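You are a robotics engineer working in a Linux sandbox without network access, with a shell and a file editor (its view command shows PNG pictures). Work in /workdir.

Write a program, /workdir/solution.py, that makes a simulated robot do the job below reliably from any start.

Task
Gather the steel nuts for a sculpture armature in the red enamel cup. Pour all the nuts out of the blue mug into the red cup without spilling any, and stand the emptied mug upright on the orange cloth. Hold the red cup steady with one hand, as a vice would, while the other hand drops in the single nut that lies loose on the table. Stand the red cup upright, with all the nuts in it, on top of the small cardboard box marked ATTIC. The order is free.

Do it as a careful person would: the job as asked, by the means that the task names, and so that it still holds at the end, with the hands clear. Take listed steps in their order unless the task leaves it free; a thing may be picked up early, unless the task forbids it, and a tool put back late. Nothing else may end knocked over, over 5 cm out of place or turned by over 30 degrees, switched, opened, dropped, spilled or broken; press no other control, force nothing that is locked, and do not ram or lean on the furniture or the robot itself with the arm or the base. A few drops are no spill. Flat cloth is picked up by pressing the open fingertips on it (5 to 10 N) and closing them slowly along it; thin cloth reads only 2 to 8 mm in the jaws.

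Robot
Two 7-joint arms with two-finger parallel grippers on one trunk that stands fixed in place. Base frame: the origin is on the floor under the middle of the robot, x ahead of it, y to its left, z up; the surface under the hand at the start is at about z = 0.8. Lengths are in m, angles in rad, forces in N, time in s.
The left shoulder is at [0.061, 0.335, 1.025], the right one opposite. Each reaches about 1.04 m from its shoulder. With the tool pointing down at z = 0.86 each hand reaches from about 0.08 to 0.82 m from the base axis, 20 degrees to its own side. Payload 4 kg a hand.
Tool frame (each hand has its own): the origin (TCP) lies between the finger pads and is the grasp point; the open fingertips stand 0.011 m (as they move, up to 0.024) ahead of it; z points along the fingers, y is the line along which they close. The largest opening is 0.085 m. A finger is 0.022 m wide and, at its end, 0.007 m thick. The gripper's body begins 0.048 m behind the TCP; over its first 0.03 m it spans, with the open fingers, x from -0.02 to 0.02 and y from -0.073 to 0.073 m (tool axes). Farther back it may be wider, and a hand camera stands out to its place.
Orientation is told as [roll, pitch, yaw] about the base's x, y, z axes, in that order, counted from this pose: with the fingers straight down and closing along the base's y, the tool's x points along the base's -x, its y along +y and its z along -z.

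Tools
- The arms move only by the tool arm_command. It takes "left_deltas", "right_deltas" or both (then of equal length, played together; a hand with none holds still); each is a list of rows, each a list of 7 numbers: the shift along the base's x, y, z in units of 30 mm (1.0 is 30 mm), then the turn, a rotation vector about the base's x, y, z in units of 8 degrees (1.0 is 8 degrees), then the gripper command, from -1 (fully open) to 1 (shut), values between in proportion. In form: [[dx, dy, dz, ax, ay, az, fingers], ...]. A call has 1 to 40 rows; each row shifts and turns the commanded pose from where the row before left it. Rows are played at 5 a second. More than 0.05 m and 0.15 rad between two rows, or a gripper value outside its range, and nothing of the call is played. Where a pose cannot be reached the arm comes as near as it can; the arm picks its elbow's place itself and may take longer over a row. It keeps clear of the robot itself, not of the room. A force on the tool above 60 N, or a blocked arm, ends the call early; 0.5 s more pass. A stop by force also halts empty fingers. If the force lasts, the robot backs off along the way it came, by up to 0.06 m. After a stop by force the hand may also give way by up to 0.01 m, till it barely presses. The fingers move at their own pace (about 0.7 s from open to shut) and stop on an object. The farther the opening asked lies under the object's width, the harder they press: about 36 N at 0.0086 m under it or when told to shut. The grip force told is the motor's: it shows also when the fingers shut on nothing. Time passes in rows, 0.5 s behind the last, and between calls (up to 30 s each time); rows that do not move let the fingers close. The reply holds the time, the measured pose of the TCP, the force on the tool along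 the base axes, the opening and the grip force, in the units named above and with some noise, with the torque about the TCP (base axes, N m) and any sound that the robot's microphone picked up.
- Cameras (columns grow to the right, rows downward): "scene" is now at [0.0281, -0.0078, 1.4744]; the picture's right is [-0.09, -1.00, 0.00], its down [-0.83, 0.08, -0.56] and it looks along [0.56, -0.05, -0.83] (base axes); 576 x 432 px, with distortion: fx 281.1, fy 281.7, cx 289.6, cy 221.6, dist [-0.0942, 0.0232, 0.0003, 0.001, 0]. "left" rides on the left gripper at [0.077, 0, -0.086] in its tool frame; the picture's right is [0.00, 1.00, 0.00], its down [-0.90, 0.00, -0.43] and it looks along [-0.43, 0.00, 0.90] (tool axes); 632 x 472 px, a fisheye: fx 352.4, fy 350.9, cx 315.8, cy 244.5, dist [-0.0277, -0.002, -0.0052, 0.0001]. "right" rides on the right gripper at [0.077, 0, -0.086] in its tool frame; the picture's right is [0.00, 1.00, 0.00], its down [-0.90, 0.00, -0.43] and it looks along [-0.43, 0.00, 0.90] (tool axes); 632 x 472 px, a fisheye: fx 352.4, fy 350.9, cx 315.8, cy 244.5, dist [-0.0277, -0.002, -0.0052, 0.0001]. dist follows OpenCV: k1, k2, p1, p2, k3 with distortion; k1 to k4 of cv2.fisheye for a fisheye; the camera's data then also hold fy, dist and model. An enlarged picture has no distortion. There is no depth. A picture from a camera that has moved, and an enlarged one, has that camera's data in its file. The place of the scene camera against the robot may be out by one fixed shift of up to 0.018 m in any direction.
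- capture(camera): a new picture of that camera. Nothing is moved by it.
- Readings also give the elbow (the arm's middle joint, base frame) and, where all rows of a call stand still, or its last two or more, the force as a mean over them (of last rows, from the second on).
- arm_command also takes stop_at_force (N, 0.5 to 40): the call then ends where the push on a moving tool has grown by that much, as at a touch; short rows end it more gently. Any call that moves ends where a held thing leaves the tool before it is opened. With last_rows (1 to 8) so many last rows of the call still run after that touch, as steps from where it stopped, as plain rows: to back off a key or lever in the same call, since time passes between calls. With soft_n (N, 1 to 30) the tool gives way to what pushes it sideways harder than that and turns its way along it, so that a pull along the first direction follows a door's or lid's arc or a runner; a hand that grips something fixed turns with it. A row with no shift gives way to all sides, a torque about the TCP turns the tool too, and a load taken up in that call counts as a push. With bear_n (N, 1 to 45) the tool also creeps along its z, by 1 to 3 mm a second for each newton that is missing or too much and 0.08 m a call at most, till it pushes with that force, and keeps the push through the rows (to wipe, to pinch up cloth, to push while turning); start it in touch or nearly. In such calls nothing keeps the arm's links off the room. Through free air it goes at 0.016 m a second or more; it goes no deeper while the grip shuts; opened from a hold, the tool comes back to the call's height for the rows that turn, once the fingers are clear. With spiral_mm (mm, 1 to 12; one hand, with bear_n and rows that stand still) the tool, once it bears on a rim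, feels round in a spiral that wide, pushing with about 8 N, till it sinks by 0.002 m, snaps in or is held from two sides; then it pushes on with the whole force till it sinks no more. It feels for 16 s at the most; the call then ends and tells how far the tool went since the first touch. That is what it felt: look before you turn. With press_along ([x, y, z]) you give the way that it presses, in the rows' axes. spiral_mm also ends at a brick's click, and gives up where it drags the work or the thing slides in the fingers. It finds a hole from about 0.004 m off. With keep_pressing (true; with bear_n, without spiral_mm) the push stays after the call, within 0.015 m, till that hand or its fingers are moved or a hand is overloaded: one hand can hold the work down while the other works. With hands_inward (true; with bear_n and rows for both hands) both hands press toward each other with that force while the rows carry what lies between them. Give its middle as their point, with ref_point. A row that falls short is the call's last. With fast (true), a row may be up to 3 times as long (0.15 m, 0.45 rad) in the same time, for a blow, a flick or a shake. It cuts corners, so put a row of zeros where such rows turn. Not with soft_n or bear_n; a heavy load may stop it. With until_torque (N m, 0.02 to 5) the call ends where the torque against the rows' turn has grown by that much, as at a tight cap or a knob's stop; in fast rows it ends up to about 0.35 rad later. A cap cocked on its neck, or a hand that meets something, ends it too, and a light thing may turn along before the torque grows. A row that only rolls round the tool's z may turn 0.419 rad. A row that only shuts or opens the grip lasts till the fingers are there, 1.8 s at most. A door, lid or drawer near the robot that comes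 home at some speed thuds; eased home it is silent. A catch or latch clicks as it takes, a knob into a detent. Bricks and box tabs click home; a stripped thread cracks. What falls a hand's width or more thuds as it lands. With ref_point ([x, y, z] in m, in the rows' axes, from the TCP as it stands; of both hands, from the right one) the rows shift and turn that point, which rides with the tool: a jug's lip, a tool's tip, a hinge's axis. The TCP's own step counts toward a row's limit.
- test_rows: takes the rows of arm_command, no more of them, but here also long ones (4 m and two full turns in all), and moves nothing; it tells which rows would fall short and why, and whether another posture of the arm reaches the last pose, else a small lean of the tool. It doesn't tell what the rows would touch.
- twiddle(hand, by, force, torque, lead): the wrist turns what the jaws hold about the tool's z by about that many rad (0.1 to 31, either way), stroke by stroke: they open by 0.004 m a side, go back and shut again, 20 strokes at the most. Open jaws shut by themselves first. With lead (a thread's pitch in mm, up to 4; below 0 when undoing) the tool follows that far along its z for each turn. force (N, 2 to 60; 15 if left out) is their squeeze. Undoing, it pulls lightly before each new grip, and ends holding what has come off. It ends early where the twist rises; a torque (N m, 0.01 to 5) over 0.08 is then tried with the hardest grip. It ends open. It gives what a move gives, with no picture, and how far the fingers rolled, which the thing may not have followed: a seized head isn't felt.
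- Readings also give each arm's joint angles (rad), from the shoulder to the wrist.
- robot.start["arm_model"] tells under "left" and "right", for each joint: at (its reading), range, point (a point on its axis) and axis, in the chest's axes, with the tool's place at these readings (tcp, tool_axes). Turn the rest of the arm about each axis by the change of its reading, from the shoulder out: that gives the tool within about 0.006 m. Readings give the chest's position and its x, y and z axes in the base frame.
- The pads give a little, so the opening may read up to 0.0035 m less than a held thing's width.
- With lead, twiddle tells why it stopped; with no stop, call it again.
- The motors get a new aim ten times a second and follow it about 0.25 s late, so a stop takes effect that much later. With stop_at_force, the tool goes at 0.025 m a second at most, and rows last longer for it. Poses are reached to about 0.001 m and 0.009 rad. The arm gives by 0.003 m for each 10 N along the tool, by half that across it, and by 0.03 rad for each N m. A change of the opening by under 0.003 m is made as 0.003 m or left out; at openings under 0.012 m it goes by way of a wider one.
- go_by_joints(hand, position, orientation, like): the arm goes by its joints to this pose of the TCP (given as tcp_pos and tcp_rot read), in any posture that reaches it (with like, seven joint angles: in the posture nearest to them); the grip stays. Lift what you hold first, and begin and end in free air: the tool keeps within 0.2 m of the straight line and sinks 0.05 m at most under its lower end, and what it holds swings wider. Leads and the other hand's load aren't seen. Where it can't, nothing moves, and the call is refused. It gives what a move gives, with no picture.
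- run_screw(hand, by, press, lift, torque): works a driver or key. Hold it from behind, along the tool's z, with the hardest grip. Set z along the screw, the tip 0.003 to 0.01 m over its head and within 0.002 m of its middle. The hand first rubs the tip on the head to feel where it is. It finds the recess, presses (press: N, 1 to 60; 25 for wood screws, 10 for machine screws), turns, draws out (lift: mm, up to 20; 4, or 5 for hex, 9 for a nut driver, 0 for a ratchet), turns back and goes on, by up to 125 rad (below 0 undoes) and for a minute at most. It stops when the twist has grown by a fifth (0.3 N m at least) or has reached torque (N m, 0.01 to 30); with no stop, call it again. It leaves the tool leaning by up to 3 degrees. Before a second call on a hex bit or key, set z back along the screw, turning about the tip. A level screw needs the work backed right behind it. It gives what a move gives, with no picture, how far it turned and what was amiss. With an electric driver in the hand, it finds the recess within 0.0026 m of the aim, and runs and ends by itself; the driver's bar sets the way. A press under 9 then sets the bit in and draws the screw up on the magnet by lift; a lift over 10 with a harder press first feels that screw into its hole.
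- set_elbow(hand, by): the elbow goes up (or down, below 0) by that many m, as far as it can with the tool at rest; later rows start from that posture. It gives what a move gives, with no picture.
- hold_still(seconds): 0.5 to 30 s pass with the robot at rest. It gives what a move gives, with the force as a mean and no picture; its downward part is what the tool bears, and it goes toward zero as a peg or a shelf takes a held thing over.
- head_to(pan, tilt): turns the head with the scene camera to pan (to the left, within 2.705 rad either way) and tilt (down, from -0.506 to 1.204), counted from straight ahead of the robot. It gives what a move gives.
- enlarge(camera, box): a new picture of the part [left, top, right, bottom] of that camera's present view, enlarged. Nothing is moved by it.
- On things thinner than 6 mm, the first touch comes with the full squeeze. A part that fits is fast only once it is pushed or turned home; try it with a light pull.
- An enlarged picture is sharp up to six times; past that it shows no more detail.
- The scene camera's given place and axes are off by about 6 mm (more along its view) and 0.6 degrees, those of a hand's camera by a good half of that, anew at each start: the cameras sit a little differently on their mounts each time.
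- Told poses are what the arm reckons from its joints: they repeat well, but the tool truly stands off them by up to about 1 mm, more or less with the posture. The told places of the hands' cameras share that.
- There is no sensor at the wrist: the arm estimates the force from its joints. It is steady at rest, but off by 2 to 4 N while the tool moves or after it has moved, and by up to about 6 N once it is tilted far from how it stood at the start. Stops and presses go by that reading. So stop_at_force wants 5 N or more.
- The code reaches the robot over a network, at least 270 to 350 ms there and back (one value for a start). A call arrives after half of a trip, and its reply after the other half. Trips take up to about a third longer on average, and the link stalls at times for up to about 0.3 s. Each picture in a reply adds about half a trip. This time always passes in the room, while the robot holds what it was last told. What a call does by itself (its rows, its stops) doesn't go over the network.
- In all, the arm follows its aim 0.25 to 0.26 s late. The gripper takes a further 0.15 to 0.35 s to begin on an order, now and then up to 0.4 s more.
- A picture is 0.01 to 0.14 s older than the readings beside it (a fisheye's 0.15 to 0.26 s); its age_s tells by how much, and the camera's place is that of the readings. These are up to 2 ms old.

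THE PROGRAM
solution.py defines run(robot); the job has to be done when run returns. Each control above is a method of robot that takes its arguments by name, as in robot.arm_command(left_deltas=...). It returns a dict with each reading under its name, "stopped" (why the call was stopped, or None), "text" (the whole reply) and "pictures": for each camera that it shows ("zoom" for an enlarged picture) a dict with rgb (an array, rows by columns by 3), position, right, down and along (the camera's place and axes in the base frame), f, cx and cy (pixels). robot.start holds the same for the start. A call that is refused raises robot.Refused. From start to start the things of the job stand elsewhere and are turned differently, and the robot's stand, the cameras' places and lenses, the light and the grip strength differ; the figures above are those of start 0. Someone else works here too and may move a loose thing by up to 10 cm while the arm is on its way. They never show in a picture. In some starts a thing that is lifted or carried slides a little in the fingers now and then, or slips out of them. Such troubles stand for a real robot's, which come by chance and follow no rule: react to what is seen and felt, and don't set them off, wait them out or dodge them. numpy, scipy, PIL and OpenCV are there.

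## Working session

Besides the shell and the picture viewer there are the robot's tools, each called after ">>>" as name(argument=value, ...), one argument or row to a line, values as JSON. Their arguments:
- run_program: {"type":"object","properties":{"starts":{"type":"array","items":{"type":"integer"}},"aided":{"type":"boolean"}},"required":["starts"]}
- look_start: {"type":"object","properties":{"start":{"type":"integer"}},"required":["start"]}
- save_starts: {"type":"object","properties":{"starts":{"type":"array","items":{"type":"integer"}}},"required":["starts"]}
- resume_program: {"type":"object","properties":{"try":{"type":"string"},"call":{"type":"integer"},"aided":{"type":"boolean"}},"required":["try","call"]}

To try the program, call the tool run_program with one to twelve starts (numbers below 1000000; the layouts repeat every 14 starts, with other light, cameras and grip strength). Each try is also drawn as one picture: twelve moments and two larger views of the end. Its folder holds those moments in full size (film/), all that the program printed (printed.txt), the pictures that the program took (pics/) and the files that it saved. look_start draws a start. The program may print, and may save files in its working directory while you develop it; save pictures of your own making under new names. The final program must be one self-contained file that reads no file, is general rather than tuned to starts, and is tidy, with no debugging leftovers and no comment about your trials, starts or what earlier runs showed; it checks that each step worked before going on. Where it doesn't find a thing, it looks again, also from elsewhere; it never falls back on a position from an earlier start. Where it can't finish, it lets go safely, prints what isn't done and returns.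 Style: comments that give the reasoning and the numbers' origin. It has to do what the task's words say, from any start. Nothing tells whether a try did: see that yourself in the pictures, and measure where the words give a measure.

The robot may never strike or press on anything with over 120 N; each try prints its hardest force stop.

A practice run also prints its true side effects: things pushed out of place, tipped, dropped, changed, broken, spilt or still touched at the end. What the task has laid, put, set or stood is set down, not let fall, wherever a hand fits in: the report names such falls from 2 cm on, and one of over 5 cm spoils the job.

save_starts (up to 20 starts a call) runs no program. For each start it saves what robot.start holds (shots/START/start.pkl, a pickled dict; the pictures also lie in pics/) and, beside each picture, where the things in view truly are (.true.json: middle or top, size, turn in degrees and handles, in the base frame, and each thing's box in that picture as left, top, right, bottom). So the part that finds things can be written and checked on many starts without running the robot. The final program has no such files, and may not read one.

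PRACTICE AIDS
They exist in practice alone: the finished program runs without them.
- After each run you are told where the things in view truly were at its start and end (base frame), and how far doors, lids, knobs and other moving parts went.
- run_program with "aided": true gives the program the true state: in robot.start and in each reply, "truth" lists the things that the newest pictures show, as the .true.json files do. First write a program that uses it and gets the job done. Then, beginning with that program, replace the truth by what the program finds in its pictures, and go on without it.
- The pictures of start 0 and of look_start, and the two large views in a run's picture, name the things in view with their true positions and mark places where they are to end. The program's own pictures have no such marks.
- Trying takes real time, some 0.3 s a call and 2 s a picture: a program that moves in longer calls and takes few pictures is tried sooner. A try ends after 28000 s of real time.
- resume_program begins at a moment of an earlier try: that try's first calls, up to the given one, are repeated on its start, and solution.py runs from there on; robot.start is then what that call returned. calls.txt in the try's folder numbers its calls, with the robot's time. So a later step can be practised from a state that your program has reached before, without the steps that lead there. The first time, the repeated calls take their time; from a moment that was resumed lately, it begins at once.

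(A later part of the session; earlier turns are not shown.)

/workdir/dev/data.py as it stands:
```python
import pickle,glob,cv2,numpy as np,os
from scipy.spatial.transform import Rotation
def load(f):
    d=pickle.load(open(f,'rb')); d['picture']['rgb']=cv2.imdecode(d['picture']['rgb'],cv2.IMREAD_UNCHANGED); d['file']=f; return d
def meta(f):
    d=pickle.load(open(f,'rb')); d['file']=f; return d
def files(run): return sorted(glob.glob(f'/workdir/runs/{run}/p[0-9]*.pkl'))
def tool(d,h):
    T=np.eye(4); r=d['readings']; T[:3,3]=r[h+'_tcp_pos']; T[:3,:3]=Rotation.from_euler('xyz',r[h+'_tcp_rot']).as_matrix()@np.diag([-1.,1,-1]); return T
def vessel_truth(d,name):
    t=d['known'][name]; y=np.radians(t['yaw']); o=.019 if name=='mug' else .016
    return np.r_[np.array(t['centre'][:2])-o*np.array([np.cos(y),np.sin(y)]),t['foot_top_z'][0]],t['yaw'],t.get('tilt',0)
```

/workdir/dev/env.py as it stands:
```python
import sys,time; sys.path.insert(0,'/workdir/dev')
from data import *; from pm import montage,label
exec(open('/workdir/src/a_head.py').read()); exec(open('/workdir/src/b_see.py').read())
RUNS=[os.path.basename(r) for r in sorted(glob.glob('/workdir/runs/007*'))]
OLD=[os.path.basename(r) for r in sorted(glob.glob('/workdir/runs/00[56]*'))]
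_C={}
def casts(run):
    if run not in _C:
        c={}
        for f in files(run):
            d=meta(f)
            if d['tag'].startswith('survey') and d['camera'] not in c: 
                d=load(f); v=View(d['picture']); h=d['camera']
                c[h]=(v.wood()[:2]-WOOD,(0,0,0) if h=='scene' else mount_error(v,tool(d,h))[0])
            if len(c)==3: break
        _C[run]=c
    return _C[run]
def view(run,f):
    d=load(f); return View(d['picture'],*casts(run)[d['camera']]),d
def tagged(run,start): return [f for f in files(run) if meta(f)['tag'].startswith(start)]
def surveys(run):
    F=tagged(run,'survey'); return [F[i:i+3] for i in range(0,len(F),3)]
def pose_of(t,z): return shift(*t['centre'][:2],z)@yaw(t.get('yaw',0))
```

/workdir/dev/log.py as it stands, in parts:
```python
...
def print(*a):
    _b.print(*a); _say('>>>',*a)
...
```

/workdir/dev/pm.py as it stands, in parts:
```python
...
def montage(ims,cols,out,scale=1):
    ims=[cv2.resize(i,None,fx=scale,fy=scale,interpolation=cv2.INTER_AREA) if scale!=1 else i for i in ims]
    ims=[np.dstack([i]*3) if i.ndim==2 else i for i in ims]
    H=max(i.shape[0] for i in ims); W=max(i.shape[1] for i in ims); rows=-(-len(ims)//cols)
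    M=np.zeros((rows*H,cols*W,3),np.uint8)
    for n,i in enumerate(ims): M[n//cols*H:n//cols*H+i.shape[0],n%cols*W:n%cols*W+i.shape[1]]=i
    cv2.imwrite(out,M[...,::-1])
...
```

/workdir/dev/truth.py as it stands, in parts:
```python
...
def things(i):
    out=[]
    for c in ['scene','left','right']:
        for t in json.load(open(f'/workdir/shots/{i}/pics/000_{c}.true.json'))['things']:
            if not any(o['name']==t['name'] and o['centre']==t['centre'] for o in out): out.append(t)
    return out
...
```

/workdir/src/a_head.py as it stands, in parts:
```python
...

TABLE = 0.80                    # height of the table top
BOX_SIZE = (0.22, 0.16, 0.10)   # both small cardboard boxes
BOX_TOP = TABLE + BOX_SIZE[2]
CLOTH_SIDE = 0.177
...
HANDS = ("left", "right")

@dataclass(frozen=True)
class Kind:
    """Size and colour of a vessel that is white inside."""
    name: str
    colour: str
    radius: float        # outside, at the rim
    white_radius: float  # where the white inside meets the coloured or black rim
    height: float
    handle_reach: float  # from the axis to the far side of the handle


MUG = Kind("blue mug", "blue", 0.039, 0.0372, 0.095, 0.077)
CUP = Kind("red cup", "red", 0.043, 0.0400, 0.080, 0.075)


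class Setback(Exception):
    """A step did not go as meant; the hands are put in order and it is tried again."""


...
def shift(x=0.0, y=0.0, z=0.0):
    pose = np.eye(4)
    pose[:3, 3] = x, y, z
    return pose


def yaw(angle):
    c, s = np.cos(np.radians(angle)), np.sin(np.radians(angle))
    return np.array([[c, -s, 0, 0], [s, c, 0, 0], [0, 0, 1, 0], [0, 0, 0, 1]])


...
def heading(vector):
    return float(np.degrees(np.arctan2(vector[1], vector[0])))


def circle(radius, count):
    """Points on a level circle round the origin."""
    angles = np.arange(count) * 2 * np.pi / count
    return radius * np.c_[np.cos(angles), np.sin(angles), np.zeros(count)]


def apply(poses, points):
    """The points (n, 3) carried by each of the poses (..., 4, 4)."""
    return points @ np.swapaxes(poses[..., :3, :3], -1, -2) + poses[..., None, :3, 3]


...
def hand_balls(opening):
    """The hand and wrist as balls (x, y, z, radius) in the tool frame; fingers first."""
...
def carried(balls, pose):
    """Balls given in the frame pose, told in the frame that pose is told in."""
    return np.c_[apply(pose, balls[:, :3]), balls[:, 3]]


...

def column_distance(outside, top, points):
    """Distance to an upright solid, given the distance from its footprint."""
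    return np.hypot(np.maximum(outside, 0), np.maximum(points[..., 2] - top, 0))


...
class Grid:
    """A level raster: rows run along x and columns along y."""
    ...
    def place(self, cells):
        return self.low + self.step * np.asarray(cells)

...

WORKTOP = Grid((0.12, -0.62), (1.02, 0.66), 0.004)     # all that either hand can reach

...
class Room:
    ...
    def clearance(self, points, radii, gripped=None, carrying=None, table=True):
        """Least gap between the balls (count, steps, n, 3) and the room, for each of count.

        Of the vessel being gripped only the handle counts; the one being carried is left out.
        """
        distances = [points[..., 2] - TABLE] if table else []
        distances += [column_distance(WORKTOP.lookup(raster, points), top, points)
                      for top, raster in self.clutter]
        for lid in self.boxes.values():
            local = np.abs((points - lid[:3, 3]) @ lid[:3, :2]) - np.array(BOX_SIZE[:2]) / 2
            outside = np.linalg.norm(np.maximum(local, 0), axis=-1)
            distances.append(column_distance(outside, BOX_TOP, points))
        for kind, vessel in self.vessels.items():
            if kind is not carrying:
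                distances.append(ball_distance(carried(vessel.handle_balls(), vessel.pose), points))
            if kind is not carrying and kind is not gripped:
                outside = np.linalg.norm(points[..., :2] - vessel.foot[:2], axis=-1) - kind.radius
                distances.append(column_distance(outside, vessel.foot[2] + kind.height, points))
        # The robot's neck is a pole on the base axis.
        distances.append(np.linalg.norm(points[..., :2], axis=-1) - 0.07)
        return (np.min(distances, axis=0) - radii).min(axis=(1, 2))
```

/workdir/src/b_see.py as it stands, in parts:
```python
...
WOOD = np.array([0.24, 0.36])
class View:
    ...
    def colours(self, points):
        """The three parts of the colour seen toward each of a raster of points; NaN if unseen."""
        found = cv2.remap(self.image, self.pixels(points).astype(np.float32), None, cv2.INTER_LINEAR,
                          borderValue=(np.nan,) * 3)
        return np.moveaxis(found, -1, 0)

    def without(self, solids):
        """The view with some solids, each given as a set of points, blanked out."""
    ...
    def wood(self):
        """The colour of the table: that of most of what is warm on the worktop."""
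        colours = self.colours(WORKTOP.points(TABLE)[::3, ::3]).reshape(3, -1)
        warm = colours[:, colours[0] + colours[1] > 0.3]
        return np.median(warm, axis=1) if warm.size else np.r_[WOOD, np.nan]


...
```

View /workdir/dev/m.png

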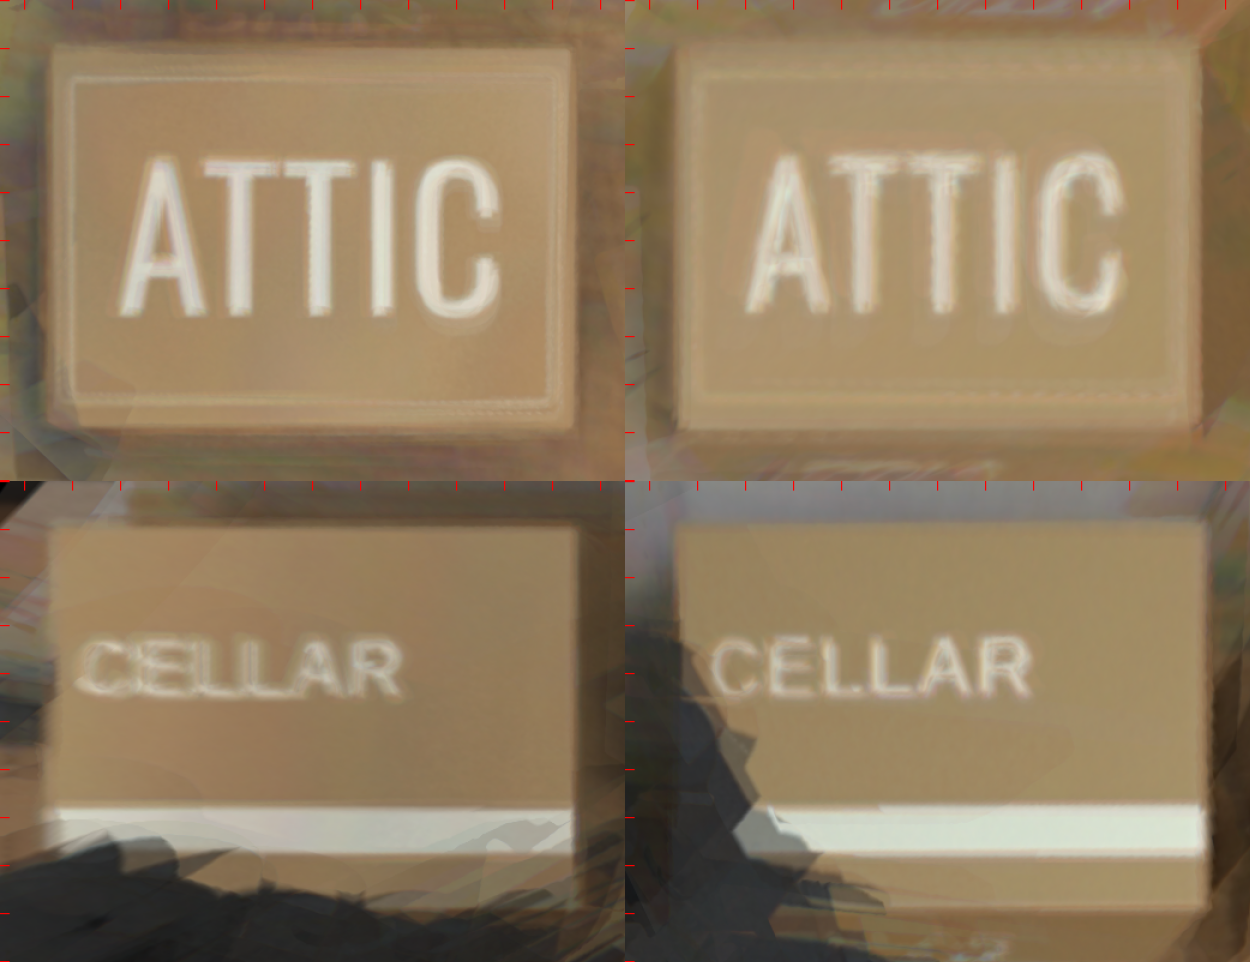

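```bash
cd /workdir; python3 - <<'E'
s=open('src/a_head.py').read()
s=s.replace("WORKTOP = Grid((0.12, -0.62), (1.02, 0.66), 0.004)     # all that either hand can reach","WORKTOP = Grid((0.10, -0.76), (1.10, 0.76), 0.004)     # all that either hand can reach")
s=s.replace('''TABLE = 0.80                    # height of the table top
''','''TABLE = 0.80                    # height of the table top
TABLE_SIZE = (0.60, 1.20)
''')
open('src/a_head.py','w').write(s)
E
cat >> src/b_see.py <<'E'


def mosaic(views, z, judge):
    """judge's verdicts (-1 to 1) on the level z of WORKTOP; the nearest view that has one counts most."""
    points, total, weight = WORKTOP.points(z), 0, 1e-3
    for view in views:
        redness, yellowness, light = view.colours(points)
        verdict = judge(redness, yellowness, light - view.wood()[2])
        trust = (1 if view.on_hand else 0.3) / np.linalg.norm(points - view.origin, axis=-1) ** 4
        total, weight = total + trust * verdict, weight + trust * (np.abs(verdict) + 0.05)
    return (total / weight).astype(np.float32)


def match(verdicts, pattern, angles, z):
    """The pose at which a pattern of weights agrees best with the verdicts, and how well (1 at most)."""
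    found = []
    for angle in angles:
        scores = cv2.filter2D(verdicts, -1, ndimage.rotate(pattern, angle, order=1), borderType=cv2.BORDER_CONSTANT)
        found.append((scores.max(), *WORKTOP.place(np.unravel_index(scores.argmax(), scores.shape)), angle))
    score, x, y, angle = max(found)
    return shift(x, y, z) @ yaw(angle), score / np.abs(pattern).sum()


def patch(size, border=0.0):
    """A pattern that wants a rectangle, and a border round it that is something else."""
    inside = np.ones(np.round(np.array(size) / WORKTOP.step).astype(int))
    return np.pad(inside, round(border / WORKTOP.step), constant_values=-1)


def is_wood(redness, yellowness):
    return np.hypot(redness - WOOD[0], yellowness - WOOD[1]) < 0.12


def is_cloth(redness, yellowness):
    return (np.abs(redness - 0.5) < 0.15) & (np.abs(yellowness - 0.68) < 0.17)


def find_table(views):
    verdicts = mosaic(views, TABLE, lambda r, y, light: 1.0 * is_wood(r, y) - (r + y < 0.3))
    return match(verdicts, patch(TABLE_SIZE, 0.04), range(-12, 13, 2), TABLE)


def find_cloth(views):
    verdicts = mosaic(views, TABLE, lambda r, y, light: 1.0 * is_cloth(r, y) - is_wood(r, y))
    return match(verdicts, patch((CLOTH_SIDE, CLOTH_SIDE), 0.02), range(0, 90, 6), TABLE)


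# The white print on each lid, as strokes: (width, points) in mm from the lid's middle.
PRINTS = {
    "ATTIC": [(10, [(-77, -28), (-63, 30), (-48, -28)]), (8, [(-71, -13), (-54, -13)]),     # A
              (10, [(-30, -28), (-30, 30)]), (10, [(3, -28), (3, 30)]), (8, [(-40, 30), (14, 30)]),  # TT
              (10, [(29, -28), (29, 30)]),                                                  # I
              (10, [(73, 14), (70, 28), (52, 28), (48, 0), (52, -27), (70, -27), (73, -12)])],  # C
    "CELLAR": [(20, [(-110, -46), (110, -46)]), (8, [(-92, 21), (35, 21)])]}    # a band, small letters


def lid_pattern(label):
    """Half of the weight wants white print, and half wants cardboard round it."""
    size = np.round(np.array(BOX_SIZE[:2]) * 1000).astype(int)
    ink = np.zeros(size, np.float32)
    for width, points in PRINTS[label]:
        cv2.polylines(ink, [np.int32(points + size // 2)[:, ::-1].copy()], False, 1, width)
    ink = cv2.resize(ink, patch(BOX_SIZE[:2]).shape[::-1], interpolation=cv2.INTER_AREA)
    return ink / ink.sum() - (1 - ink) / (1 - ink).sum()


def find_boxes(views):
    def judge(redness, yellowness, light):
        warmth = redness + yellowness
        return 1.0 * ((warmth < 0.35) & (light > 0.35)) - ((warmth > 0.35) & (warmth < 0.55) & (light > 0))

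    verdicts = mosaic(views, BOX_TOP, judge)
    return {label: match(verdicts, lid_pattern(label), range(0, 360, 5), BOX_TOP) for label in PRINTS}
E
cat > dev/t20.py <<'E'
exec(open('/workdir/dev/env.py').read())
def err(p,t,sym):
    return f"{np.round((p[0][:2,3]-t['centre'][:2])*1000).astype(int)} {(heading(p[0][:3,0])-t.get('yaw',0)+sym/2)%sym-sym/2:.0f} s{p[1]:.2f}"
t0=time.time()
for run in RUNS[int(sys.argv[1])::2]:
    S=surveys(run); st=tagged(run,'stand<'); ll=tagged(run,'locate_lid')
    for name,F in [('first',S[0]),('last',S[-1]),('mugover',st[-3:]),('cupmid',ll[-6:-3]),('cupover',ll[-3:])]:
        V=[view(run,f)[0] for f in F]; K=meta(F[2])['known']
        B=find_boxes(V); c=find_cloth(V)
        print(run[4:],name,'A',err(B['ATTIC'],K['ATTIC'],360),'| C',err(B['CELLAR'],K['CELLAR'],360),'| cloth',err(c,K['duster'],90), *(['| table',np.round((T:=find_table(V))[0][:2,3],3),round(heading(T[0][:3,0])),round(T[1],2)] if name in('first','last') else []))
print(time.time()-t0)
E
export OMP_NUM_THREADS=1; (python3 dev/t20.py 0 > /tmp/a.txt 2>&1 &  python3 dev/t20.py 1 > /tmp/b.txt 2>&1; wait); cat /tmp/a.txt /tmp/b.txt
```

```text
start14 first A [ 3 -3] 1 s0.74 | C [-1 -4] 0 s0.59 | cloth [  1 -14] 0 s0.43 | table [0.544 0.356] -2 0.31
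start14 last A [ 3 13] 1 s0.35 | C [-1 -4] 0 s0.68 | cloth [-19  10] 0 s0.25 | table [0.544 0.292] -2 0.3
start14 mugover A [7 9] 1 s0.79 | C [-1 -4] 0 s0.49 | cloth [ -3 -18] 0 s0.13
start14 cupmid A [ 3 13] 1 s0.34 | C [ -65 -392] 30 s0.33 | cloth [ 1 10] 0 s0.27
start14 cupover A [-1  5] 1 s0.34 | C [ 183 -248] -115 s0.32 | cloth [-3  6] 0 s0.20
start16 first A [ 7 -9] 1 s0.58 | C [ 3 -6] 0 s0.77 | cloth [  5 -24] 0 s0.44 | table [ 0.532 -0.068] 0 0.33
start16 last A [ 7 -5] 1 s0.34 | C [ 3 -2] 0 s0.79 | cloth [  5 -16] 0 s0.26 | table [ 0.532 -0.064] 0 0.3
start16 mugover A [3 3] 1 s0.68 | C [ 3 -6] 0 s0.78 | cloth [1 0] 0 s0.16
start16 cupmid A [3 3] 1 s0.38 | C [-433 -718] -20 s0.34 | cloth [1 8] 0 s0.28
start16 cupover A [-201 -169] -79 s0.31 | C [  39 -874] 175 s0.27 | cloth [  5 -44] 0 s0.22
start18 first A [1 5] -1 s0.75 | C [ 0 -2] 0 s0.48 | cloth [3 0] 0 s0.40 | table [0.58  0.064] 0 0.36
start18 last A [1 5] -1 s0.39 | C [0 2] 0 s0.39 | cloth [3 4] 0 s0.35 | table [0.58  0.056] 0 0.29
start18 mugover A [1 5] -1 s0.65 | C [0 2] 0 s0.35 | cloth [7 0] 0 s0.21
start18 cupmid A [  53 -123] -86 s0.33 | C [  -4 -318] 120 s0.36 | cloth [-1  8] 0 s0.36
start18 cupover A [-211 -423] 149 s0.31 | C [-4 -2] 0 s0.56 | cloth [3 8] 0 s0.37
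start21 first A [0 0] -1 s0.69 | C [2 0] 0 s0.76 | cloth [ 3 34] 0 s0.46 | table [0.584 0.02 ] 0 0.34
start21 last A [-304 -448] -11 s0.35 | C [2 0] 0 s0.79 | cloth [-1 10] 0 s0.36 | table [0.584 0.36 ] 0 0.29
start21 mugover A [0 0] -1 s0.65 | C [2 0] 0 s0.72 | cloth [ 3 -2] 0 s0.24
start21 cupmid A [-308 -436] -1 s0.36 | C [-178  -16] 165 s0.41 | cloth [3 6] 0 s0.33
start21 cupover A [ 84 244] -16 s0.37 | C [50  8] -180 s0.47 | cloth [ 3 34] 0 s0.21
start24 first A [ 3 -5] 2 s0.67 | C [ 2 -4] 0 s0.67 | cloth [  3 -18] 0 s0.39 | table [0.584 0.   ] 0 0.38
start24 last A [-5  3] 2 s0.34 | C [ 2 -4] 0 s0.55 | cloth [ -1 -18] 0 s0.17 | table [0.584 0.   ] 0 0.31
start24 mugover A [ 3 -1] 2 s0.46 | C [ 2 -4] 0 s0.59 | cloth [  3 -18] 0 s0.09
start24 cupmid A [-117 -393] -18 s0.33 | C [ 102 -596] -145 s0.31 | cloth [-5 34] 0 s0.19
start24 cupover A [-1  3] -3 s0.28 | C [ 158 -284] -180 s0.28 | cloth [-1 34] 0 s0.23
start26 first A [ 4 -4] 1 s0.57 | C [ 1 -2] 0 s0.79 | cloth [ 1 12] 0 s0.49 | table [0.528 0.112] 0 0.3
start26 last A [0 8] 1 s0.35 | C [ 1 -6] 0 s0.80 | cloth [-1 13] 0 s0.38 | table [0.528 0.3  ] 0 0.29
start26 mugover A [4 4] 1 s0.66 | C [ 1 -2] 0 s0.78 | cloth [5 0] 0 s0.14
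start26 cupmid A [-476 -320] -44 s0.29 | C [-359 -574] -45 s0.32 | cloth [3 5] 0 s0.41
start26 cupover A [0 0] 1 s0.32 | C [ 121 -390] -155 s0.32 | cloth [-29   5] 0 s0.14
174.85368514060974
start15 first A [ 7 -4] -4 s0.72 | C [2 0] 0 s0.60 | cloth [  5 -24] 0 s0.43 | table [ 0.632 -0.056] 0 0.4
start15 last A [ 7 -4] -4 s0.38 | C [2 0] 0 s0.64 | cloth [5 0] 0 s0.33 | table [0.636 0.344] 0 0.33
start15 mugover A [7 0] -4 s0.75 | C [2 0] 0 s0.50 | cloth [13  0] 0 s0.14
start15 cupmid A [-401 -380] -169 s0.32 | C [  50 -556] -125 s0.28 | cloth [5 8] 0 s0.26
start15 cupover A [-401 -376] -14 s0.33 | C [ 178 -464] 140 s0.27 | cloth [ 1 32] 0 s0.26
start17 first A [ 2 -1] -2 s0.68 | C [1 2] 0 s0.74 | cloth [ -1 -20] 0 s0.44 | table [ 0.584 -0.044] 0 0.33
start17 last A [-6  3] -2 s0.33 | C [5 2] 0 s0.73 | cloth [ -5 -20] 0 s0.27 | table [ 0.576 -0.044] 0 0.3
start17 mugover A [2 3] -2 s0.62 | C [1 2] 0 s0.76 | cloth [3 0] 0 s0.19
start17 cupmid A [-250 -417] -167 s0.33 | C [-387 -578] -25 s0.33 | cloth [-9  0] 0 s0.26
start17 cupover A [-178 -209] -172 s0.34 | C [-387 -574] -35 s0.31 | cloth [ 27 -96] 0 s0.13
start19 first A [ 6 -2] 2 s0.70 | C [ 5 -2] 0 s0.80 | cloth [ 7 12] 0 s0.45 | table [ 0.584 -0.052] 0 0.32
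start19 last A [ 6 -2] 2 s0.35 | C [ 5 -2] 0 s0.80 | cloth [ 7 12] 0 s0.36 | table [0.58  0.304] 0 0.29
start19 mugover A [6 6] 2 s0.74 | C [ 5 -2] 0 s0.80 | cloth [31 28] 0 s0.14
start19 cupmid A [ -26 -162] 32 s0.30 | C [ -39 -626] -165 s0.32 | cloth [-1 12] 0 s0.26
start19 cupover A [-334 -450] 2 s0.39 | C [-323 -682] -155 s0.32 | cloth [-1  8] 0 s0.27
start22 first A [4 0] 0 s0.81 | C [0 0] 0 s0.71 | cloth [ 3 30] 0 s0.40 | table [0.592 0.012] -2 0.33
start22 last A [4 4] 0 s0.38 | C [0 0] 0 s0.75 | cloth [-1  6] 0 s0.23 | table [0.612 0.336] -4 0.28
start22 mugover A [4 4] 0 s0.68 | C [4 0] 0 s0.64 | cloth [ -1 -22] 0 s0.10
start22 cupmid A [0 0] 0 s0.42 | C [  60 -328] 90 s0.33 | cloth [ 291 -146] 0 s0.11
start22 cupover A [-284 -432] 15 s0.37 | C [  52 -156] 175 s0.37 | cloth [-1  6] 0 s0.14
start25 first A [-1 -3] 0 s0.69 | C [-1  0] 0 s0.64 | cloth [  5 -18] 0 s0.43 | table [0.628 0.004] 0 0.4
start25 last A [3 1] 0 s0.40 | C [-1  0] 0 s0.69 | cloth [1 6] 0 s0.29 | table [0.628 0.004] 0 0.35
start25 mugover A [3 1] 0 s0.56 | C [-1  0] 0 s0.59 | cloth [  1 -22] 0 s0.12
start25 cupmid A [-529 -231] -55 s0.37 | C [-273 -744] -10 s0.37 | cloth [-11  -2] 42 s0.24
start25 cupover A [-333 -455] 175 s0.35 | C [ 395 -796] 25 s0.24 | cloth [-3  6] 0 s0.21
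start27 first A [1 0] -3 s0.78 | C [ 2 -2] 0 s0.69 | cloth [ 5 18] 0 s0.47 | table [ 0.632 -0.004] 0 0.39
start27 last A [5 0] 2 s0.37 | C [ 2 -2] 0 s0.76 | cloth [ 5 -2] 0 s0.34 | table [0.632 0.   ] 0 0.32
start27 mugover A [1 0] -3 s0.70 | C [ 2 -2] 0 s0.61 | cloth [25 -2] 0 s0.15
start27 cupmid A [-511 -296] 47 s0.30 | C [-514 -450] -10 s0.27 | cloth [ 5 30] 0 s0.30
start27 cupover A [-147 -240] 87 s0.37 | C [-258 -798] -45 s0.28 | cloth [ 1 30] 0 s0.28
180.93763089179993
```

```bash
cd /workdir; cat > dev/t21.py <<'E'
exec(open('/workdir/dev/env.py').read())
ims=[]
def show(m): return np.clip(m*127+128,0,255).astype(np.uint8)[::-1,::-1]
for run in [RUNS[2],RUNS[7],RUNS[9]]:
    S=surveys(run); st=tagged(run,'stand<'); ll=tagged(run,'locate_lid')
    V=[view(run,f)[0] for f in S[0]]
    ims.append(show(mosaic(V, TABLE, lambda r, y, light: 1.0 * is_wood(r, y) - (r + y < 0.3))))
    ims.append(show(mosaic(V, TABLE, lambda r, y, light: 1.0 * is_cloth(r, y) - is_wood(r, y))))
    def judge(redness, yellowness, light):
        warmth = redness + yellowness
        return 1.0 * ((warmth < 0.35) & (light > 0.35)) - ((warmth > 0.35) & (warmth < 0.55) & (light > 0))
    ims.append(show(mosaic(V,BOX_TOP,judge)))
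    V=[view(run,f)[0] for f in ll[-6:-3]]
    ims.append(show(mosaic(V,BOX_TOP,judge)))
    ims+=[cv2.resize(load(f)['picture']['rgb'],(381,251),interpolation=cv2.INTER_AREA) for f in ll[-6:-3]+ll[-1:]]
montage(ims,4,'/workdir/dev/m.png')
E
python3 dev/t21.py
```

```text
(no output)
```

View /workdir/dev/m.png

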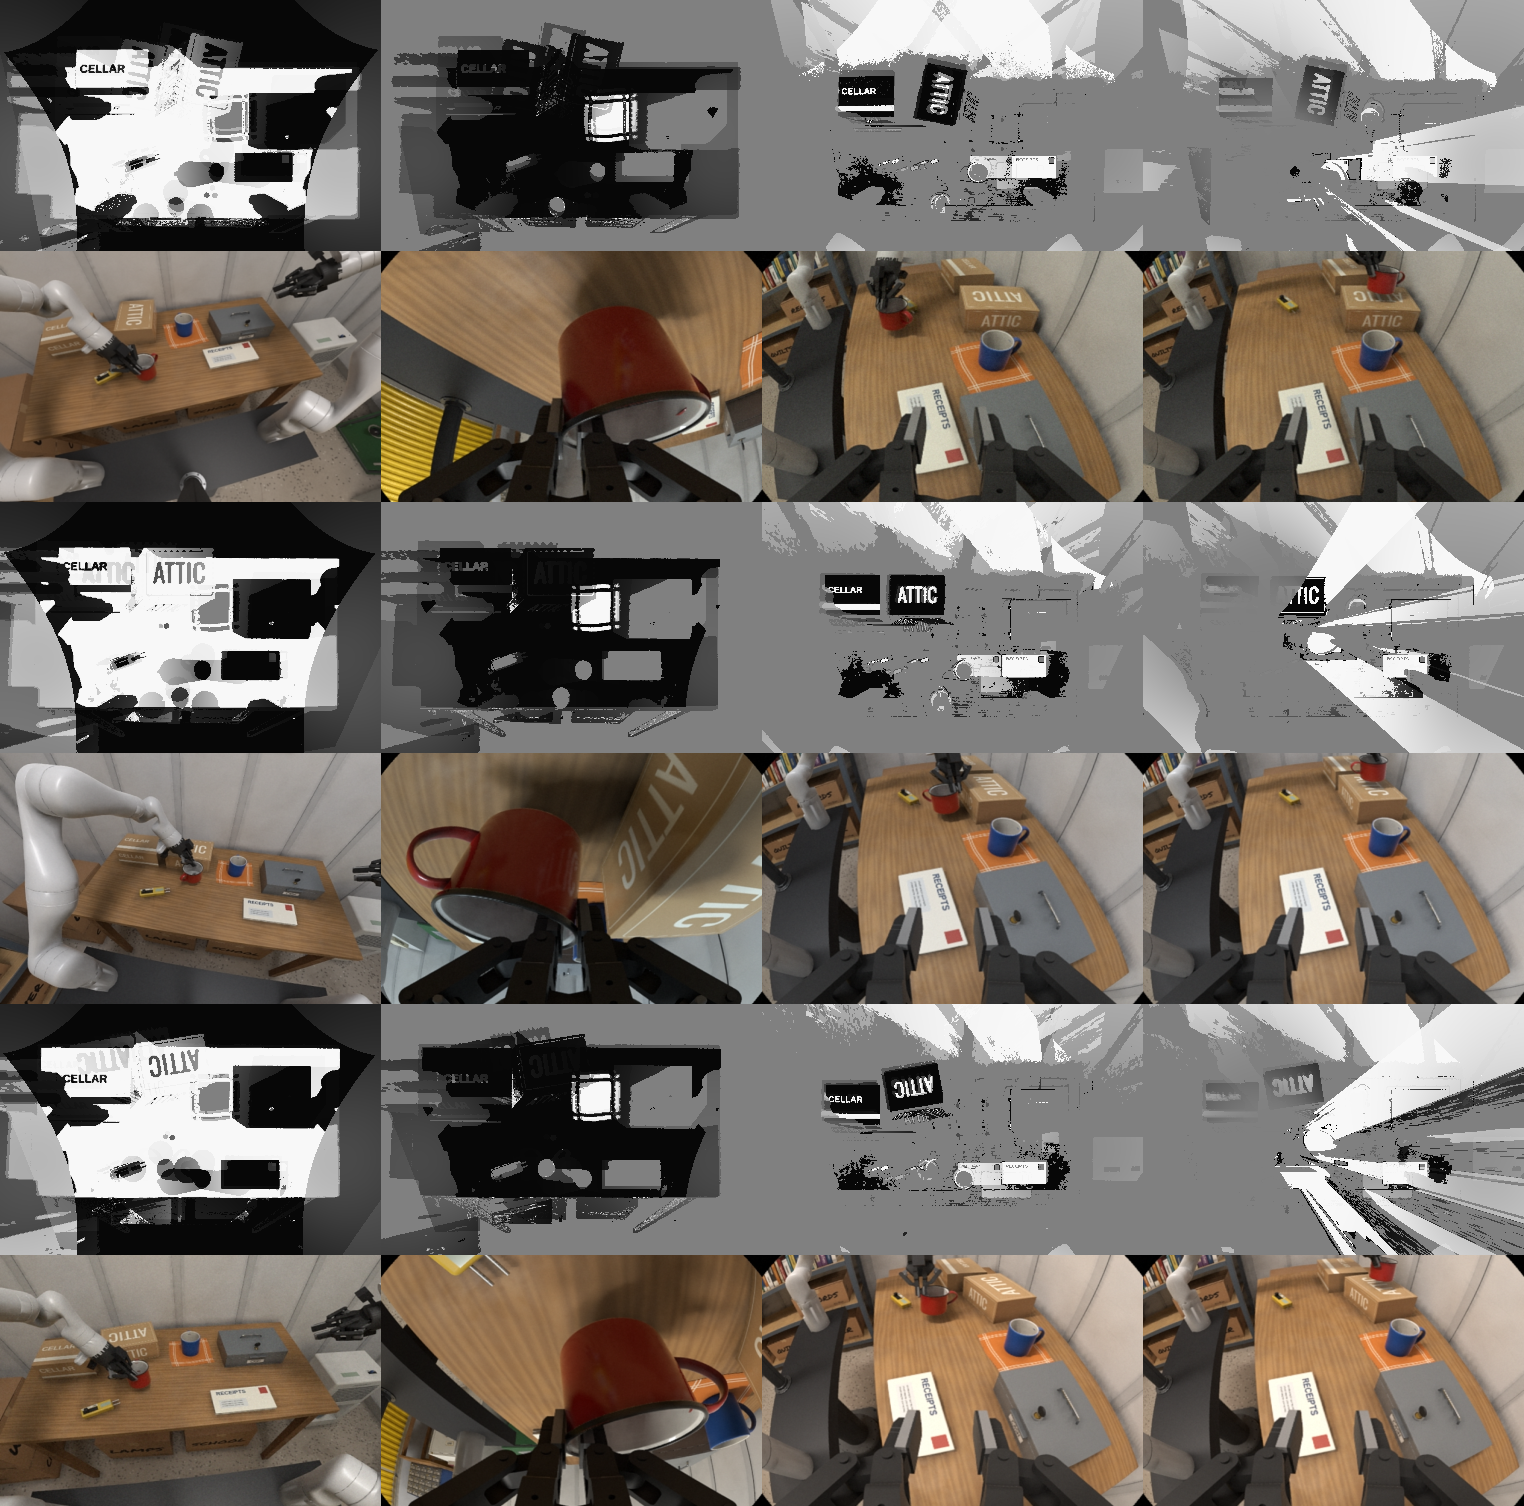

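```bash
cd /workdir; python3 - <<'E'
s=open('src/b_see.py').read()
a=s.index("def mosaic("); b=s.index("def patch(")
s=s[:a]+'''def mosaic(views, z, judge):
    """judge's verdicts (-1 to 1, or 0 for none) on the level z; near and steep views count most."""
    points, total, weight = WORKTOP.points(z), 0, 1e-6
    for view in views:
        if view.origin[2] > z + 0.12:
            redness, yellowness, light = view.colours(points)
            verdicts = judge(redness, yellowness, light - view.wood()[2])
            trust = (1 if view.on_hand else 0.5) / np.linalg.norm(points - view.origin, axis=-1) ** 3
            total, weight = total + trust * verdicts, weight + trust * (np.abs(verdicts) + 0.02)
    return (total / weight).astype(np.float32)


def match(verdicts, pattern, angles, z):
    """The pose at which a pattern of weights agrees best with the verdicts, and how well (1 at most)."""
    found = []
    for angle in angles:
        scores = cv2.filter2D(verdicts, -1, ndimage.rotate(pattern, angle, order=1), borderType=cv2.BORDER_CONSTANT)
        found.append((scores.max(), *WORKTOP.place(np.unravel_index(scores.argmax(), scores.shape)), angle))
    score, x, y, angle = max(found)
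    return shift(x, y, z) @ yaw(angle), score / np.abs(pattern).sum()


'''+s[b:]
a=s.index("def find_table("); b=s.index("# The white print")
s=s[:a]+'''def find_table(views):
    """Only the table top reads as wood at the same place from several sides."""
    votes = sum(1.0 * is_wood(*view.colours(WORKTOP.points(TABLE))[:2]) for view in views)
    return match(np.where(votes >= 2, 1.0, -0.2), patch(TABLE_SIZE), range(-12, 13, 2), TABLE)


def find_cloth(views):
    def judge(redness, yellowness, _):
        orange = ndimage.binary_closing(is_cloth(redness, yellowness), np.ones((7, 7)))  # over its white stripes
        return np.where(orange, 1.0, -1.0 * is_wood(redness, yellowness))

    return match(mosaic(views, TABLE, judge), patch((CLOTH_SIDE, CLOTH_SIDE), 0.02), range(0, 90, 6), TABLE)


'''+s[b:]
s=s.replace('''        return 1.0 * ((warmth < 0.35) & (light > 0.35)) - ((warmth > 0.35) & (warmth < 0.55) & (light > 0))
''','''        white = (warmth < 0.35) & (light > 0.35)
        strokes = white & ~ndimage.binary_opening(white, np.ones((9, 9)))
        return 1.0 * strokes - ((warmth > 0.35) & (warmth < 0.55) & (light > 0))
''')
open('src/b_see.py','w').write(s)
E
export OMP_NUM_THREADS=1; (python3 dev/t20.py 0 > /tmp/a.txt 2>&1 &  python3 dev/t20.py 1 > /tmp/b.txt 2>&1; wait); cat /tmp/a.txt /tmp/b.txt | sort -k2,2 -s
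```

```text
150.91145658493042
151.01209235191345
start14 cupmid A [ 3 13] 1 s0.86 | C [-1 16] 0 s0.80 | cloth [ 1 10] 0 s0.57
start16 cupmid A [3 3] 1 s0.76 | C [-1  6] 0 s0.63 | cloth [ 5 -4] 0 s0.59
start18 cupmid A [1 5] -1 s0.72 | C [ 0 -2] 0 s0.55 | cloth [-1  8] 0 s0.58
start21 cupmid A [ 4 12] -1 s0.83 | C [ 6 28] 0 s0.84 | cloth [3 6] 0 s0.60
start24 cupmid A [-1  7] 2 s0.51 | C [-6 -4] 0 s0.77 | cloth [-5  6] 0 s0.38
start26 cupmid A [0 4] 1 s0.78 | C [ 1 18] 0 s0.76 | cloth [-1  5] 6 s0.68
start15 cupmid A [3 4] -4 s0.59 | C [30  8] 0 s0.81 | cloth [5 4] 0 s0.59
start17 cupmid A [-6  7] 3 s0.51 | C [-15  10] 0 s0.52 | cloth [-5 -4] 0 s0.54
start19 cupmid A [ 6 10] 2 s0.71 | C [ 1 14] 0 s0.68 | cloth [-1 12] 0 s0.63
start22 cupmid A [4 8] 0 s0.78 | C [ 8 24] 0 s0.75 | cloth [-29   6] 0 s0.22
start25 cupmid A [7 5] 0 s0.77 | C [ 7 12] 0 s0.82 | cloth [1 6] 0 s0.51
start27 cupmid A [5 4] -3 s0.57 | C [2 2] 0 s0.63 | cloth [ 5 -2] 0 s0.59
start14 cupover A [-1  9] 1 s0.42 | C [-1 16] 0 s0.48 | cloth [-3  6] 0 s0.41
start16 cupover A [3 7] 1 s0.36 | C [-1  6] 0 s0.28 | cloth [  5 -20] 0 s0.47
start18 cupover A [1 1] -1 s0.35 | C [-4 -2] 0 s0.60 | cloth [3 8] 0 s0.65
start21 cupover A [0 0] -1 s0.36 | C [2 8] 0 s0.69 | cloth [-1 14] 0 s0.46
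start24 cupover A [-1  3] -3 s0.41 | C [-2  4] 0 s0.40 | cloth [-1  2] 0 s0.46
start26 cupover A [0 0] 1 s0.40 | C [ -67 -690] -170 s0.33 | cloth [3 9] 0 s0.37
start15 cupover A [-1  4] 1 s0.34 | C [-6  0] 0 s0.42 | cloth [1 4] 0 s0.57
start17 cupover A [-2  3] -2 s0.38 | C [-391  210] -60 s0.34 | cloth [-1 -4] 0 s0.40
start19 cupover A [-2  2] 2 s0.40 | C [ 1 10] 0 s0.24 | cloth [3 4] 0 s0.54
start22 cupover A [0 4] 0 s0.45 | C [ 4 20] 0 s0.32 | cloth [-1  6] 0 s0.39
start25 cupover A [-1  1] 0 s0.36 | C [11 16] 0 s0.36 | cloth [-3  2] 0 s0.42
start27 cupover A [1 4] -3 s0.40 | C [  58 -174] -180 s0.24 | cloth [1 2] 0 s0.54
start14 first A [ 3 -3] 1 s0.74 | C [-1  0] 0 s0.75 | cloth [  5 -14] 0 s0.64 | table [0.528 0.012] 0 0.67
start16 first A [ 7 -9] 1 s0.58 | C [ 3 -6] 0 s0.78 | cloth [  5 -24] 0 s0.66 | table [ 0.536 -0.056] 0 0.68
start18 first A [1 5] -1 s0.76 | C [ 0 -2] 0 s0.60 | cloth [7 0] 0 s0.71 | table [0.576 0.068] 0 0.62
start21 first A [0 0] -1 s0.67 | C [2 0] 0 s0.81 | cloth [ 3 10] 0 s0.76 | table [0.58  0.032] 0 0.65
start24 first A [ 3 -5] 2 s0.66 | C [ 2 -4] 0 s0.78 | cloth [  3 -14] 0 s0.61 | table [0.58  0.004] 0 0.63
start26 first A [ 4 -4] 1 s0.57 | C [ 1 -2] 0 s0.83 | cloth [ 1 12] 0 s0.76 | table [ 0.532 -0.028] 0 0.66
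start15 first A [11 -4] -4 s0.72 | C [2 0] 0 s0.64 | cloth [ 9 -4] 0 s0.76 | table [0.636 0.06 ] 0 0.69
start17 first A [ 2 -1] -2 s0.68 | C [1 2] 0 s0.74 | cloth [-1 -4] 0 s0.73 | table [ 0.576 -0.036] 0 0.65
start19 first A [ 6 -2] 2 s0.68 | C [ 5 -2] 0 s0.82 | cloth [7 0] 0 s0.78 | table [ 0.584 -0.04 ] 0 0.67
start22 first A [4 0] 0 s0.80 | C [4 0] 0 s0.77 | cloth [3 2] 0 s0.70 | table [0.584 0.02 ] 0 0.66
start25 first A [-1 -3] 0 s0.66 | C [-1  0] 0 s0.66 | cloth [5 2] 0 s0.72 | table [0.632 0.016] 0 0.66
start27 first A [1 0] -3 s0.81 | C [ 2 -2] 0 s0.80 | cloth [ 5 -6] 0 s0.76 | table [0.628 0.02 ] 0 0.64
start14 last A [ 3 13] 1 s0.40 | C [-1  0] 0 s0.78 | cloth [1 6] 0 s0.48 | table [0.528 0.012] 0 0.7
start16 last A [ 7 -5] 1 s0.38 | C [ 3 -2] 0 s0.79 | cloth [  5 -16] 0 s0.55 | table [ 0.532 -0.052] 0 0.7
start18 last A [1 1] -1 s0.41 | C [0 2] 0 s0.48 | cloth [3 4] 0 s0.65 | table [0.576 0.064] 0 0.62
start21 last A [0 0] -1 s0.36 | C [2 0] 0 s0.82 | cloth [-1 10] 0 s0.63 | table [0.58  0.032] 0 0.68
start24 last A [-5  3] 2 s0.36 | C [-2 -4] 0 s0.75 | cloth [-1 -6] 0 s0.42 | table [0.576 0.004] 0 0.63
start26 last A [ 0 12] 1 s0.39 | C [ 1 -6] 0 s0.82 | cloth [-1  9] 0 s0.66 | table [ 0.528 -0.028] 0 0.7
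start15 last A [ 7 -4] -4 s0.38 | C [2 0] 0 s0.67 | cloth [ 9 -4] 0 s0.70 | table [0.636 0.032] 0 0.72
start17 last A [-10   3] 3 s0.36 | C [5 2] 0 s0.68 | cloth [-5 -4] 0 s0.54 | table [ 0.572 -0.036] 0 0.66
start19 last A [ 6 -6] 2 s0.37 | C [ 5 -2] 0 s0.82 | cloth [7 4] 0 s0.71 | table [ 0.584 -0.04 ] 0 0.71
start22 last A [4 4] 0 s0.38 | C [0 0] 0 s0.79 | cloth [-1  6] 0 s0.47 | table [0.58 0.02] 0 0.67
start25 last A [7 1] 5 s0.42 | C [-1  0] 0 s0.69 | cloth [1 2] 0 s0.54 | table [0.632 0.012] 0 0.69
start27 last A [1 0] -3 s0.43 | C [ 2 -2] 0 s0.81 | cloth [ 5 -6] 0 s0.66 | table [0.628 0.004] 0 0.65
start14 mugover A [7 9] 1 s0.79 | C [-1  0] 0 s0.65 | cloth [ -3 -10] 0 s0.36
start16 mugover A [3 3] 1 s0.67 | C [ 3 -2] 0 s0.79 | cloth [  5 -12] 0 s0.43
start18 mugover A [1 5] -1 s0.71 | C [8 2] -5 s0.48 | cloth [11  0] 0 s0.53
start21 mugover A [0 0] -1 s0.68 | C [2 0] 0 s0.77 | cloth [-1  6] 0 s0.62
start24 mugover A [ 3 -5] 2 s0.77 | C [ 2 -4] 0 s0.68 | cloth [  3 -10] 0 s0.24
start26 mugover A [4 4] 1 s0.65 | C [ 1 -2] 0 s0.82 | cloth [1 0] 0 s0.48
start15 mugover A [11 -4] 1 s0.78 | C [10  4] -10 s0.44 | cloth [13  0] 0 s0.49
start17 mugover A [2 3] -2 s0.64 | C [1 2] 0 s0.77 | cloth [-1  0] 0 s0.51
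start19 mugover A [6 6] 2 s0.74 | C [ 5 -2] 0 s0.83 | cloth [7 0] 0 s0.52
start22 mugover A [4 0] 0 s0.74 | C [4 0] 0 s0.71 | cloth [-1 -2] 0 s0.34
start25 mugover A [3 1] 0 s0.61 | C [-1  0] 0 s0.59 | cloth [-3  2] 0 s0.39
start27 mugover A [1 0] -3 s0.77 | C [ 2 -2] 0 s0.72 | cloth [ 5 -2] 0 s0.53
```

```bash
cd /workdir; cat > dev/t22.py <<'E'
exec(open('/workdir/dev/env.py').read())
for run in RUNS[:6]:
    V=[view(run,f)[0] for f in surveys(run)[0]]
    far=find_table(V)[0][0,3]+.3; out=[]
    for gap in np.arange(-.02,.3,.02):
        P=np.stack(np.meshgrid([far+gap],np.arange(-.35,.3,.002),np.arange(.95,1.05,.005),indexing='ij'),-1)[0]
        L=[np.nanmean(v.colours(P)[2],axis=1) for v in V]
        L=[np.nan_to_num(l-ndimage.median_filter(np.nan_to_num(l),25)) for l in L]
        L=[ndimage.gaussian_filter1d(np.clip(l,-.2,.05),2) for l in L]
        out.append(np.corrcoef(L[1],L[2])[0,1]+np.corrcoef(L[0],L[2])[0,1]+np.corrcoef(L[0],L[1])[0,1])
    print(run,round(far,3),np.round(out,1))
    # how far forward the hand ever got
    mx=0
    for f in files(run):
        m=meta(f)
        for h in HANDS:
            b=carried(hand_balls(.04),tool(m,h)); mx=max(mx,(b[:,0]+b[:,3]).max())
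    print('   hand max x',round(mx,3))
E
python3 dev/t22.py 2>&1 | grep -v -i warn
```

```text
  L=[np.nanmean(v.colours(P)[2],axis=1) for v in V]
007_start14 0.828 [-0.3 -0.1  0.2  1.   0.2 -0.1 -0.1 -0.2 -0.2 -0.1 -0.1 -0.2 -0.1 -0.1
  0.2 -0. ]
   hand max x 0.745
007_start15 0.936 [-0.2  0.   0.8  0.8  0.3 -0.  -0.2 -0.2 -0.2 -0.2 -0.2 -0.1 -0.1 -0.1
 -0.1 -0. ]
   hand max x 0.863
007_start16 0.836 [-0.3  0.5  0.7  0.4  0.  -0.  -0.2 -0.2 -0.2 -0.2 -0.1 -0.2 -0.  -0.1
  0.8 -0.1]
   hand max x 0.746
007_start17 0.876 [-0.2 -0.2  0.7  1.   0.4 -0.1 -0.2 -0.2 -0.2 -0.2 -0.1 -0.2 -0.2 -0.1
 -0.1 -0.1]
   hand max x 0.741
007_start18 0.876 [-0.2 -0.3  0.9  0.7  0.3  0.5 -0.3 -0.2 -0.1 -0.1 -0.1 -0.2 -0.1 -0.1
 -0.  -0. ]
   hand max x 0.701
007_start19 0.884 [-0.2  0.2  0.5  0.5  0.3 -0.2 -0.1 -0.2 -0.1 -0.2 -0.2 -0.1 -0.1 -0.1
 -0.   0.1]
   hand max x 0.856
```

```bash
cd /workdir; python3 - <<'E'
s=open('src/a_head.py').read()
a=s.index("@dataclass(frozen=True)\nclass Kind"); b=s.index("class Setback")
s=s[:a]+'''@dataclass(frozen=True)
class Kind:
    """The size of a vessel."""
    name: str
    radius: float
    height: float
    handle_reach: float  # from the axis to the far side of the handle


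MUG = Kind("blue mug", 0.039, 0.095, 0.077)
CUP = Kind("red cup", 0.043, 0.080, 0.075)


'''+s[b:]
s=s.replace('''def column_distance(''','''def footprint_distance(pose, size, points):
    """Level distance to the rectangle of that size round pose."""
    local = np.abs((points - pose[:3, 3]) @ pose[:3, :2]) - np.array(size[:2]) / 2
    return np.linalg.norm(np.maximum(local, 0), axis=-1)


def column_distance(''')
s=s.replace('''            local = np.abs((points - lid[:3, 3]) @ lid[:3, :2]) - np.array(BOX_SIZE[:2]) / 2
            outside = np.linalg.norm(np.maximum(local, 0), axis=-1)
            distances.append(column_distance(outside, BOX_TOP, points))
''','''            distances.append(column_distance(footprint_distance(lid, BOX_SIZE, points), BOX_TOP, points))
''')
open('src/a_head.py','w').write(s)
E
cat >> src/b_see.py <<'E'


def is_ground(redness, yellowness):
    """Wood, cloth or cardboard, also in shadow; not the yellower plastic of a tool."""
    return (redness + yellowness > 0.35) & (yellowness - redness < 0.3)


def solids(vessels, lids, margin=0.008):
    """Point sets that enclose the vessels, their handles and the boxes."""
    cube = np.array(list(product((-1, 1), repeat=3)))
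    found = [apply(lid, cube * (np.array(BOX_SIZE) / 2 + margin) - [0, 0, BOX_SIZE[2] / 2]) for lid in lids]
    for pose, kind in vessels:
        ring = circle(kind.radius + margin, 16)
        found.append(apply(pose, np.r_[ring, ring + [0, 0, kind.height + margin / 2]]))
        found.append(apply(pose, cube * [0.02 + margin, 0.008 + margin, 0.03] + [kind.handle_reach - 0.02, 0, 0.6 * kind.height]))
    return found


def find_clutter(views, table):
    """Whatever else stands about, as (top, distance from it on WORKTOP); the views show no known things.

    A place at some level is taken if a view sees something there and no view sees
    past it to the ground. The things here are under 4 cm (letter, meter) or under
    12 cm high (cash box), and the wall stands 3 cm behind the table.
    """
    points = WORKTOP.points(TABLE)
    on_table = footprint_distance(table, np.array(TABLE_SIZE) - 0.04, points) == 0
    clutter = [(2.0, np.maximum(TABLE_SIZE[0] / 2 + 0.02 - (points - table[:3, 3]) @ table[:3, 0], 0))]
    for level, top, pale_is_below in ((0.010, 0.038, False), (0.070, 0.120, True)):
        seen, free = False, False
        for view in views:
            redness, yellowness, light = view.colours(points + [0, 0, level])
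            past = is_ground(redness, yellowness) | (pale_is_below & (light > view.wood()[2] + 0.3))
            # Stripes and nuts are too small to count; the scene camera's place may be 2 cm out.
            past = ndimage.binary_closing(past, np.ones((6, 6)))
            free = free | ndimage.binary_erosion(past, iterations=1 if view.on_hand else 5)
            seen = seen | (~np.isnan(light) & ~past & view.on_hand)
        taken = ndimage.binary_opening(seen & ~free & on_table, np.ones((4, 4)))
        if taken.any():
            clutter.append((TABLE + top, ndimage.distance_transform_edt(~taken) * WORKTOP.step))
    return clutter
E
cat > dev/t23.py <<'E'
exec(open('/workdir/dev/env.py').read())
ims=[]
for run in RUNS:
  for F in surveys(run)[:2][int(sys.argv[1]):][:1]:
    V=[view(run,f)[0] for f in F]; d=meta(F[2]); K=d['known']
    T=find_table(V)[0]
    ves=[(shift(*vessel_truth(d,n)[0])@yaw(vessel_truth(d,n)[1]),k) for n,k in(('mug',MUG),('enamel mug',CUP))]
    S=solids(ves,[pose_of(K[n],.9) for n in('ATTIC','CELLAR')])
    C=find_clutter([v.without(S) for v in V],T)
    im=np.zeros(WORKTOP.shape+(3,),np.uint8); P=WORKTOP.points(0)
    im[C[0][1]==0]=90; im[C[1][1]==0]=0,140,0; im[C[2][1]==0]=200,0,0
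    for n in('moisture meter','stuffed envelope','cash box','ATTIC','CELLAR'):
        m=footprint_distance(pose_of(K[n],0),K[n]['size'],P)==0; im[m&~ndimage.binary_erosion(m)]=255
    for p,k in ves:
        m=np.linalg.norm(P[...,:2]-p[:2,3],axis=-1)<k.radius; im[m&~ndimage.binary_erosion(m)]=0,200,255
    ims.append(im[::-1,::-1])
montage(ims,4,'/workdir/dev/m.png')
E
python3 dev/t23.py 0
```

```text
(no output)
```

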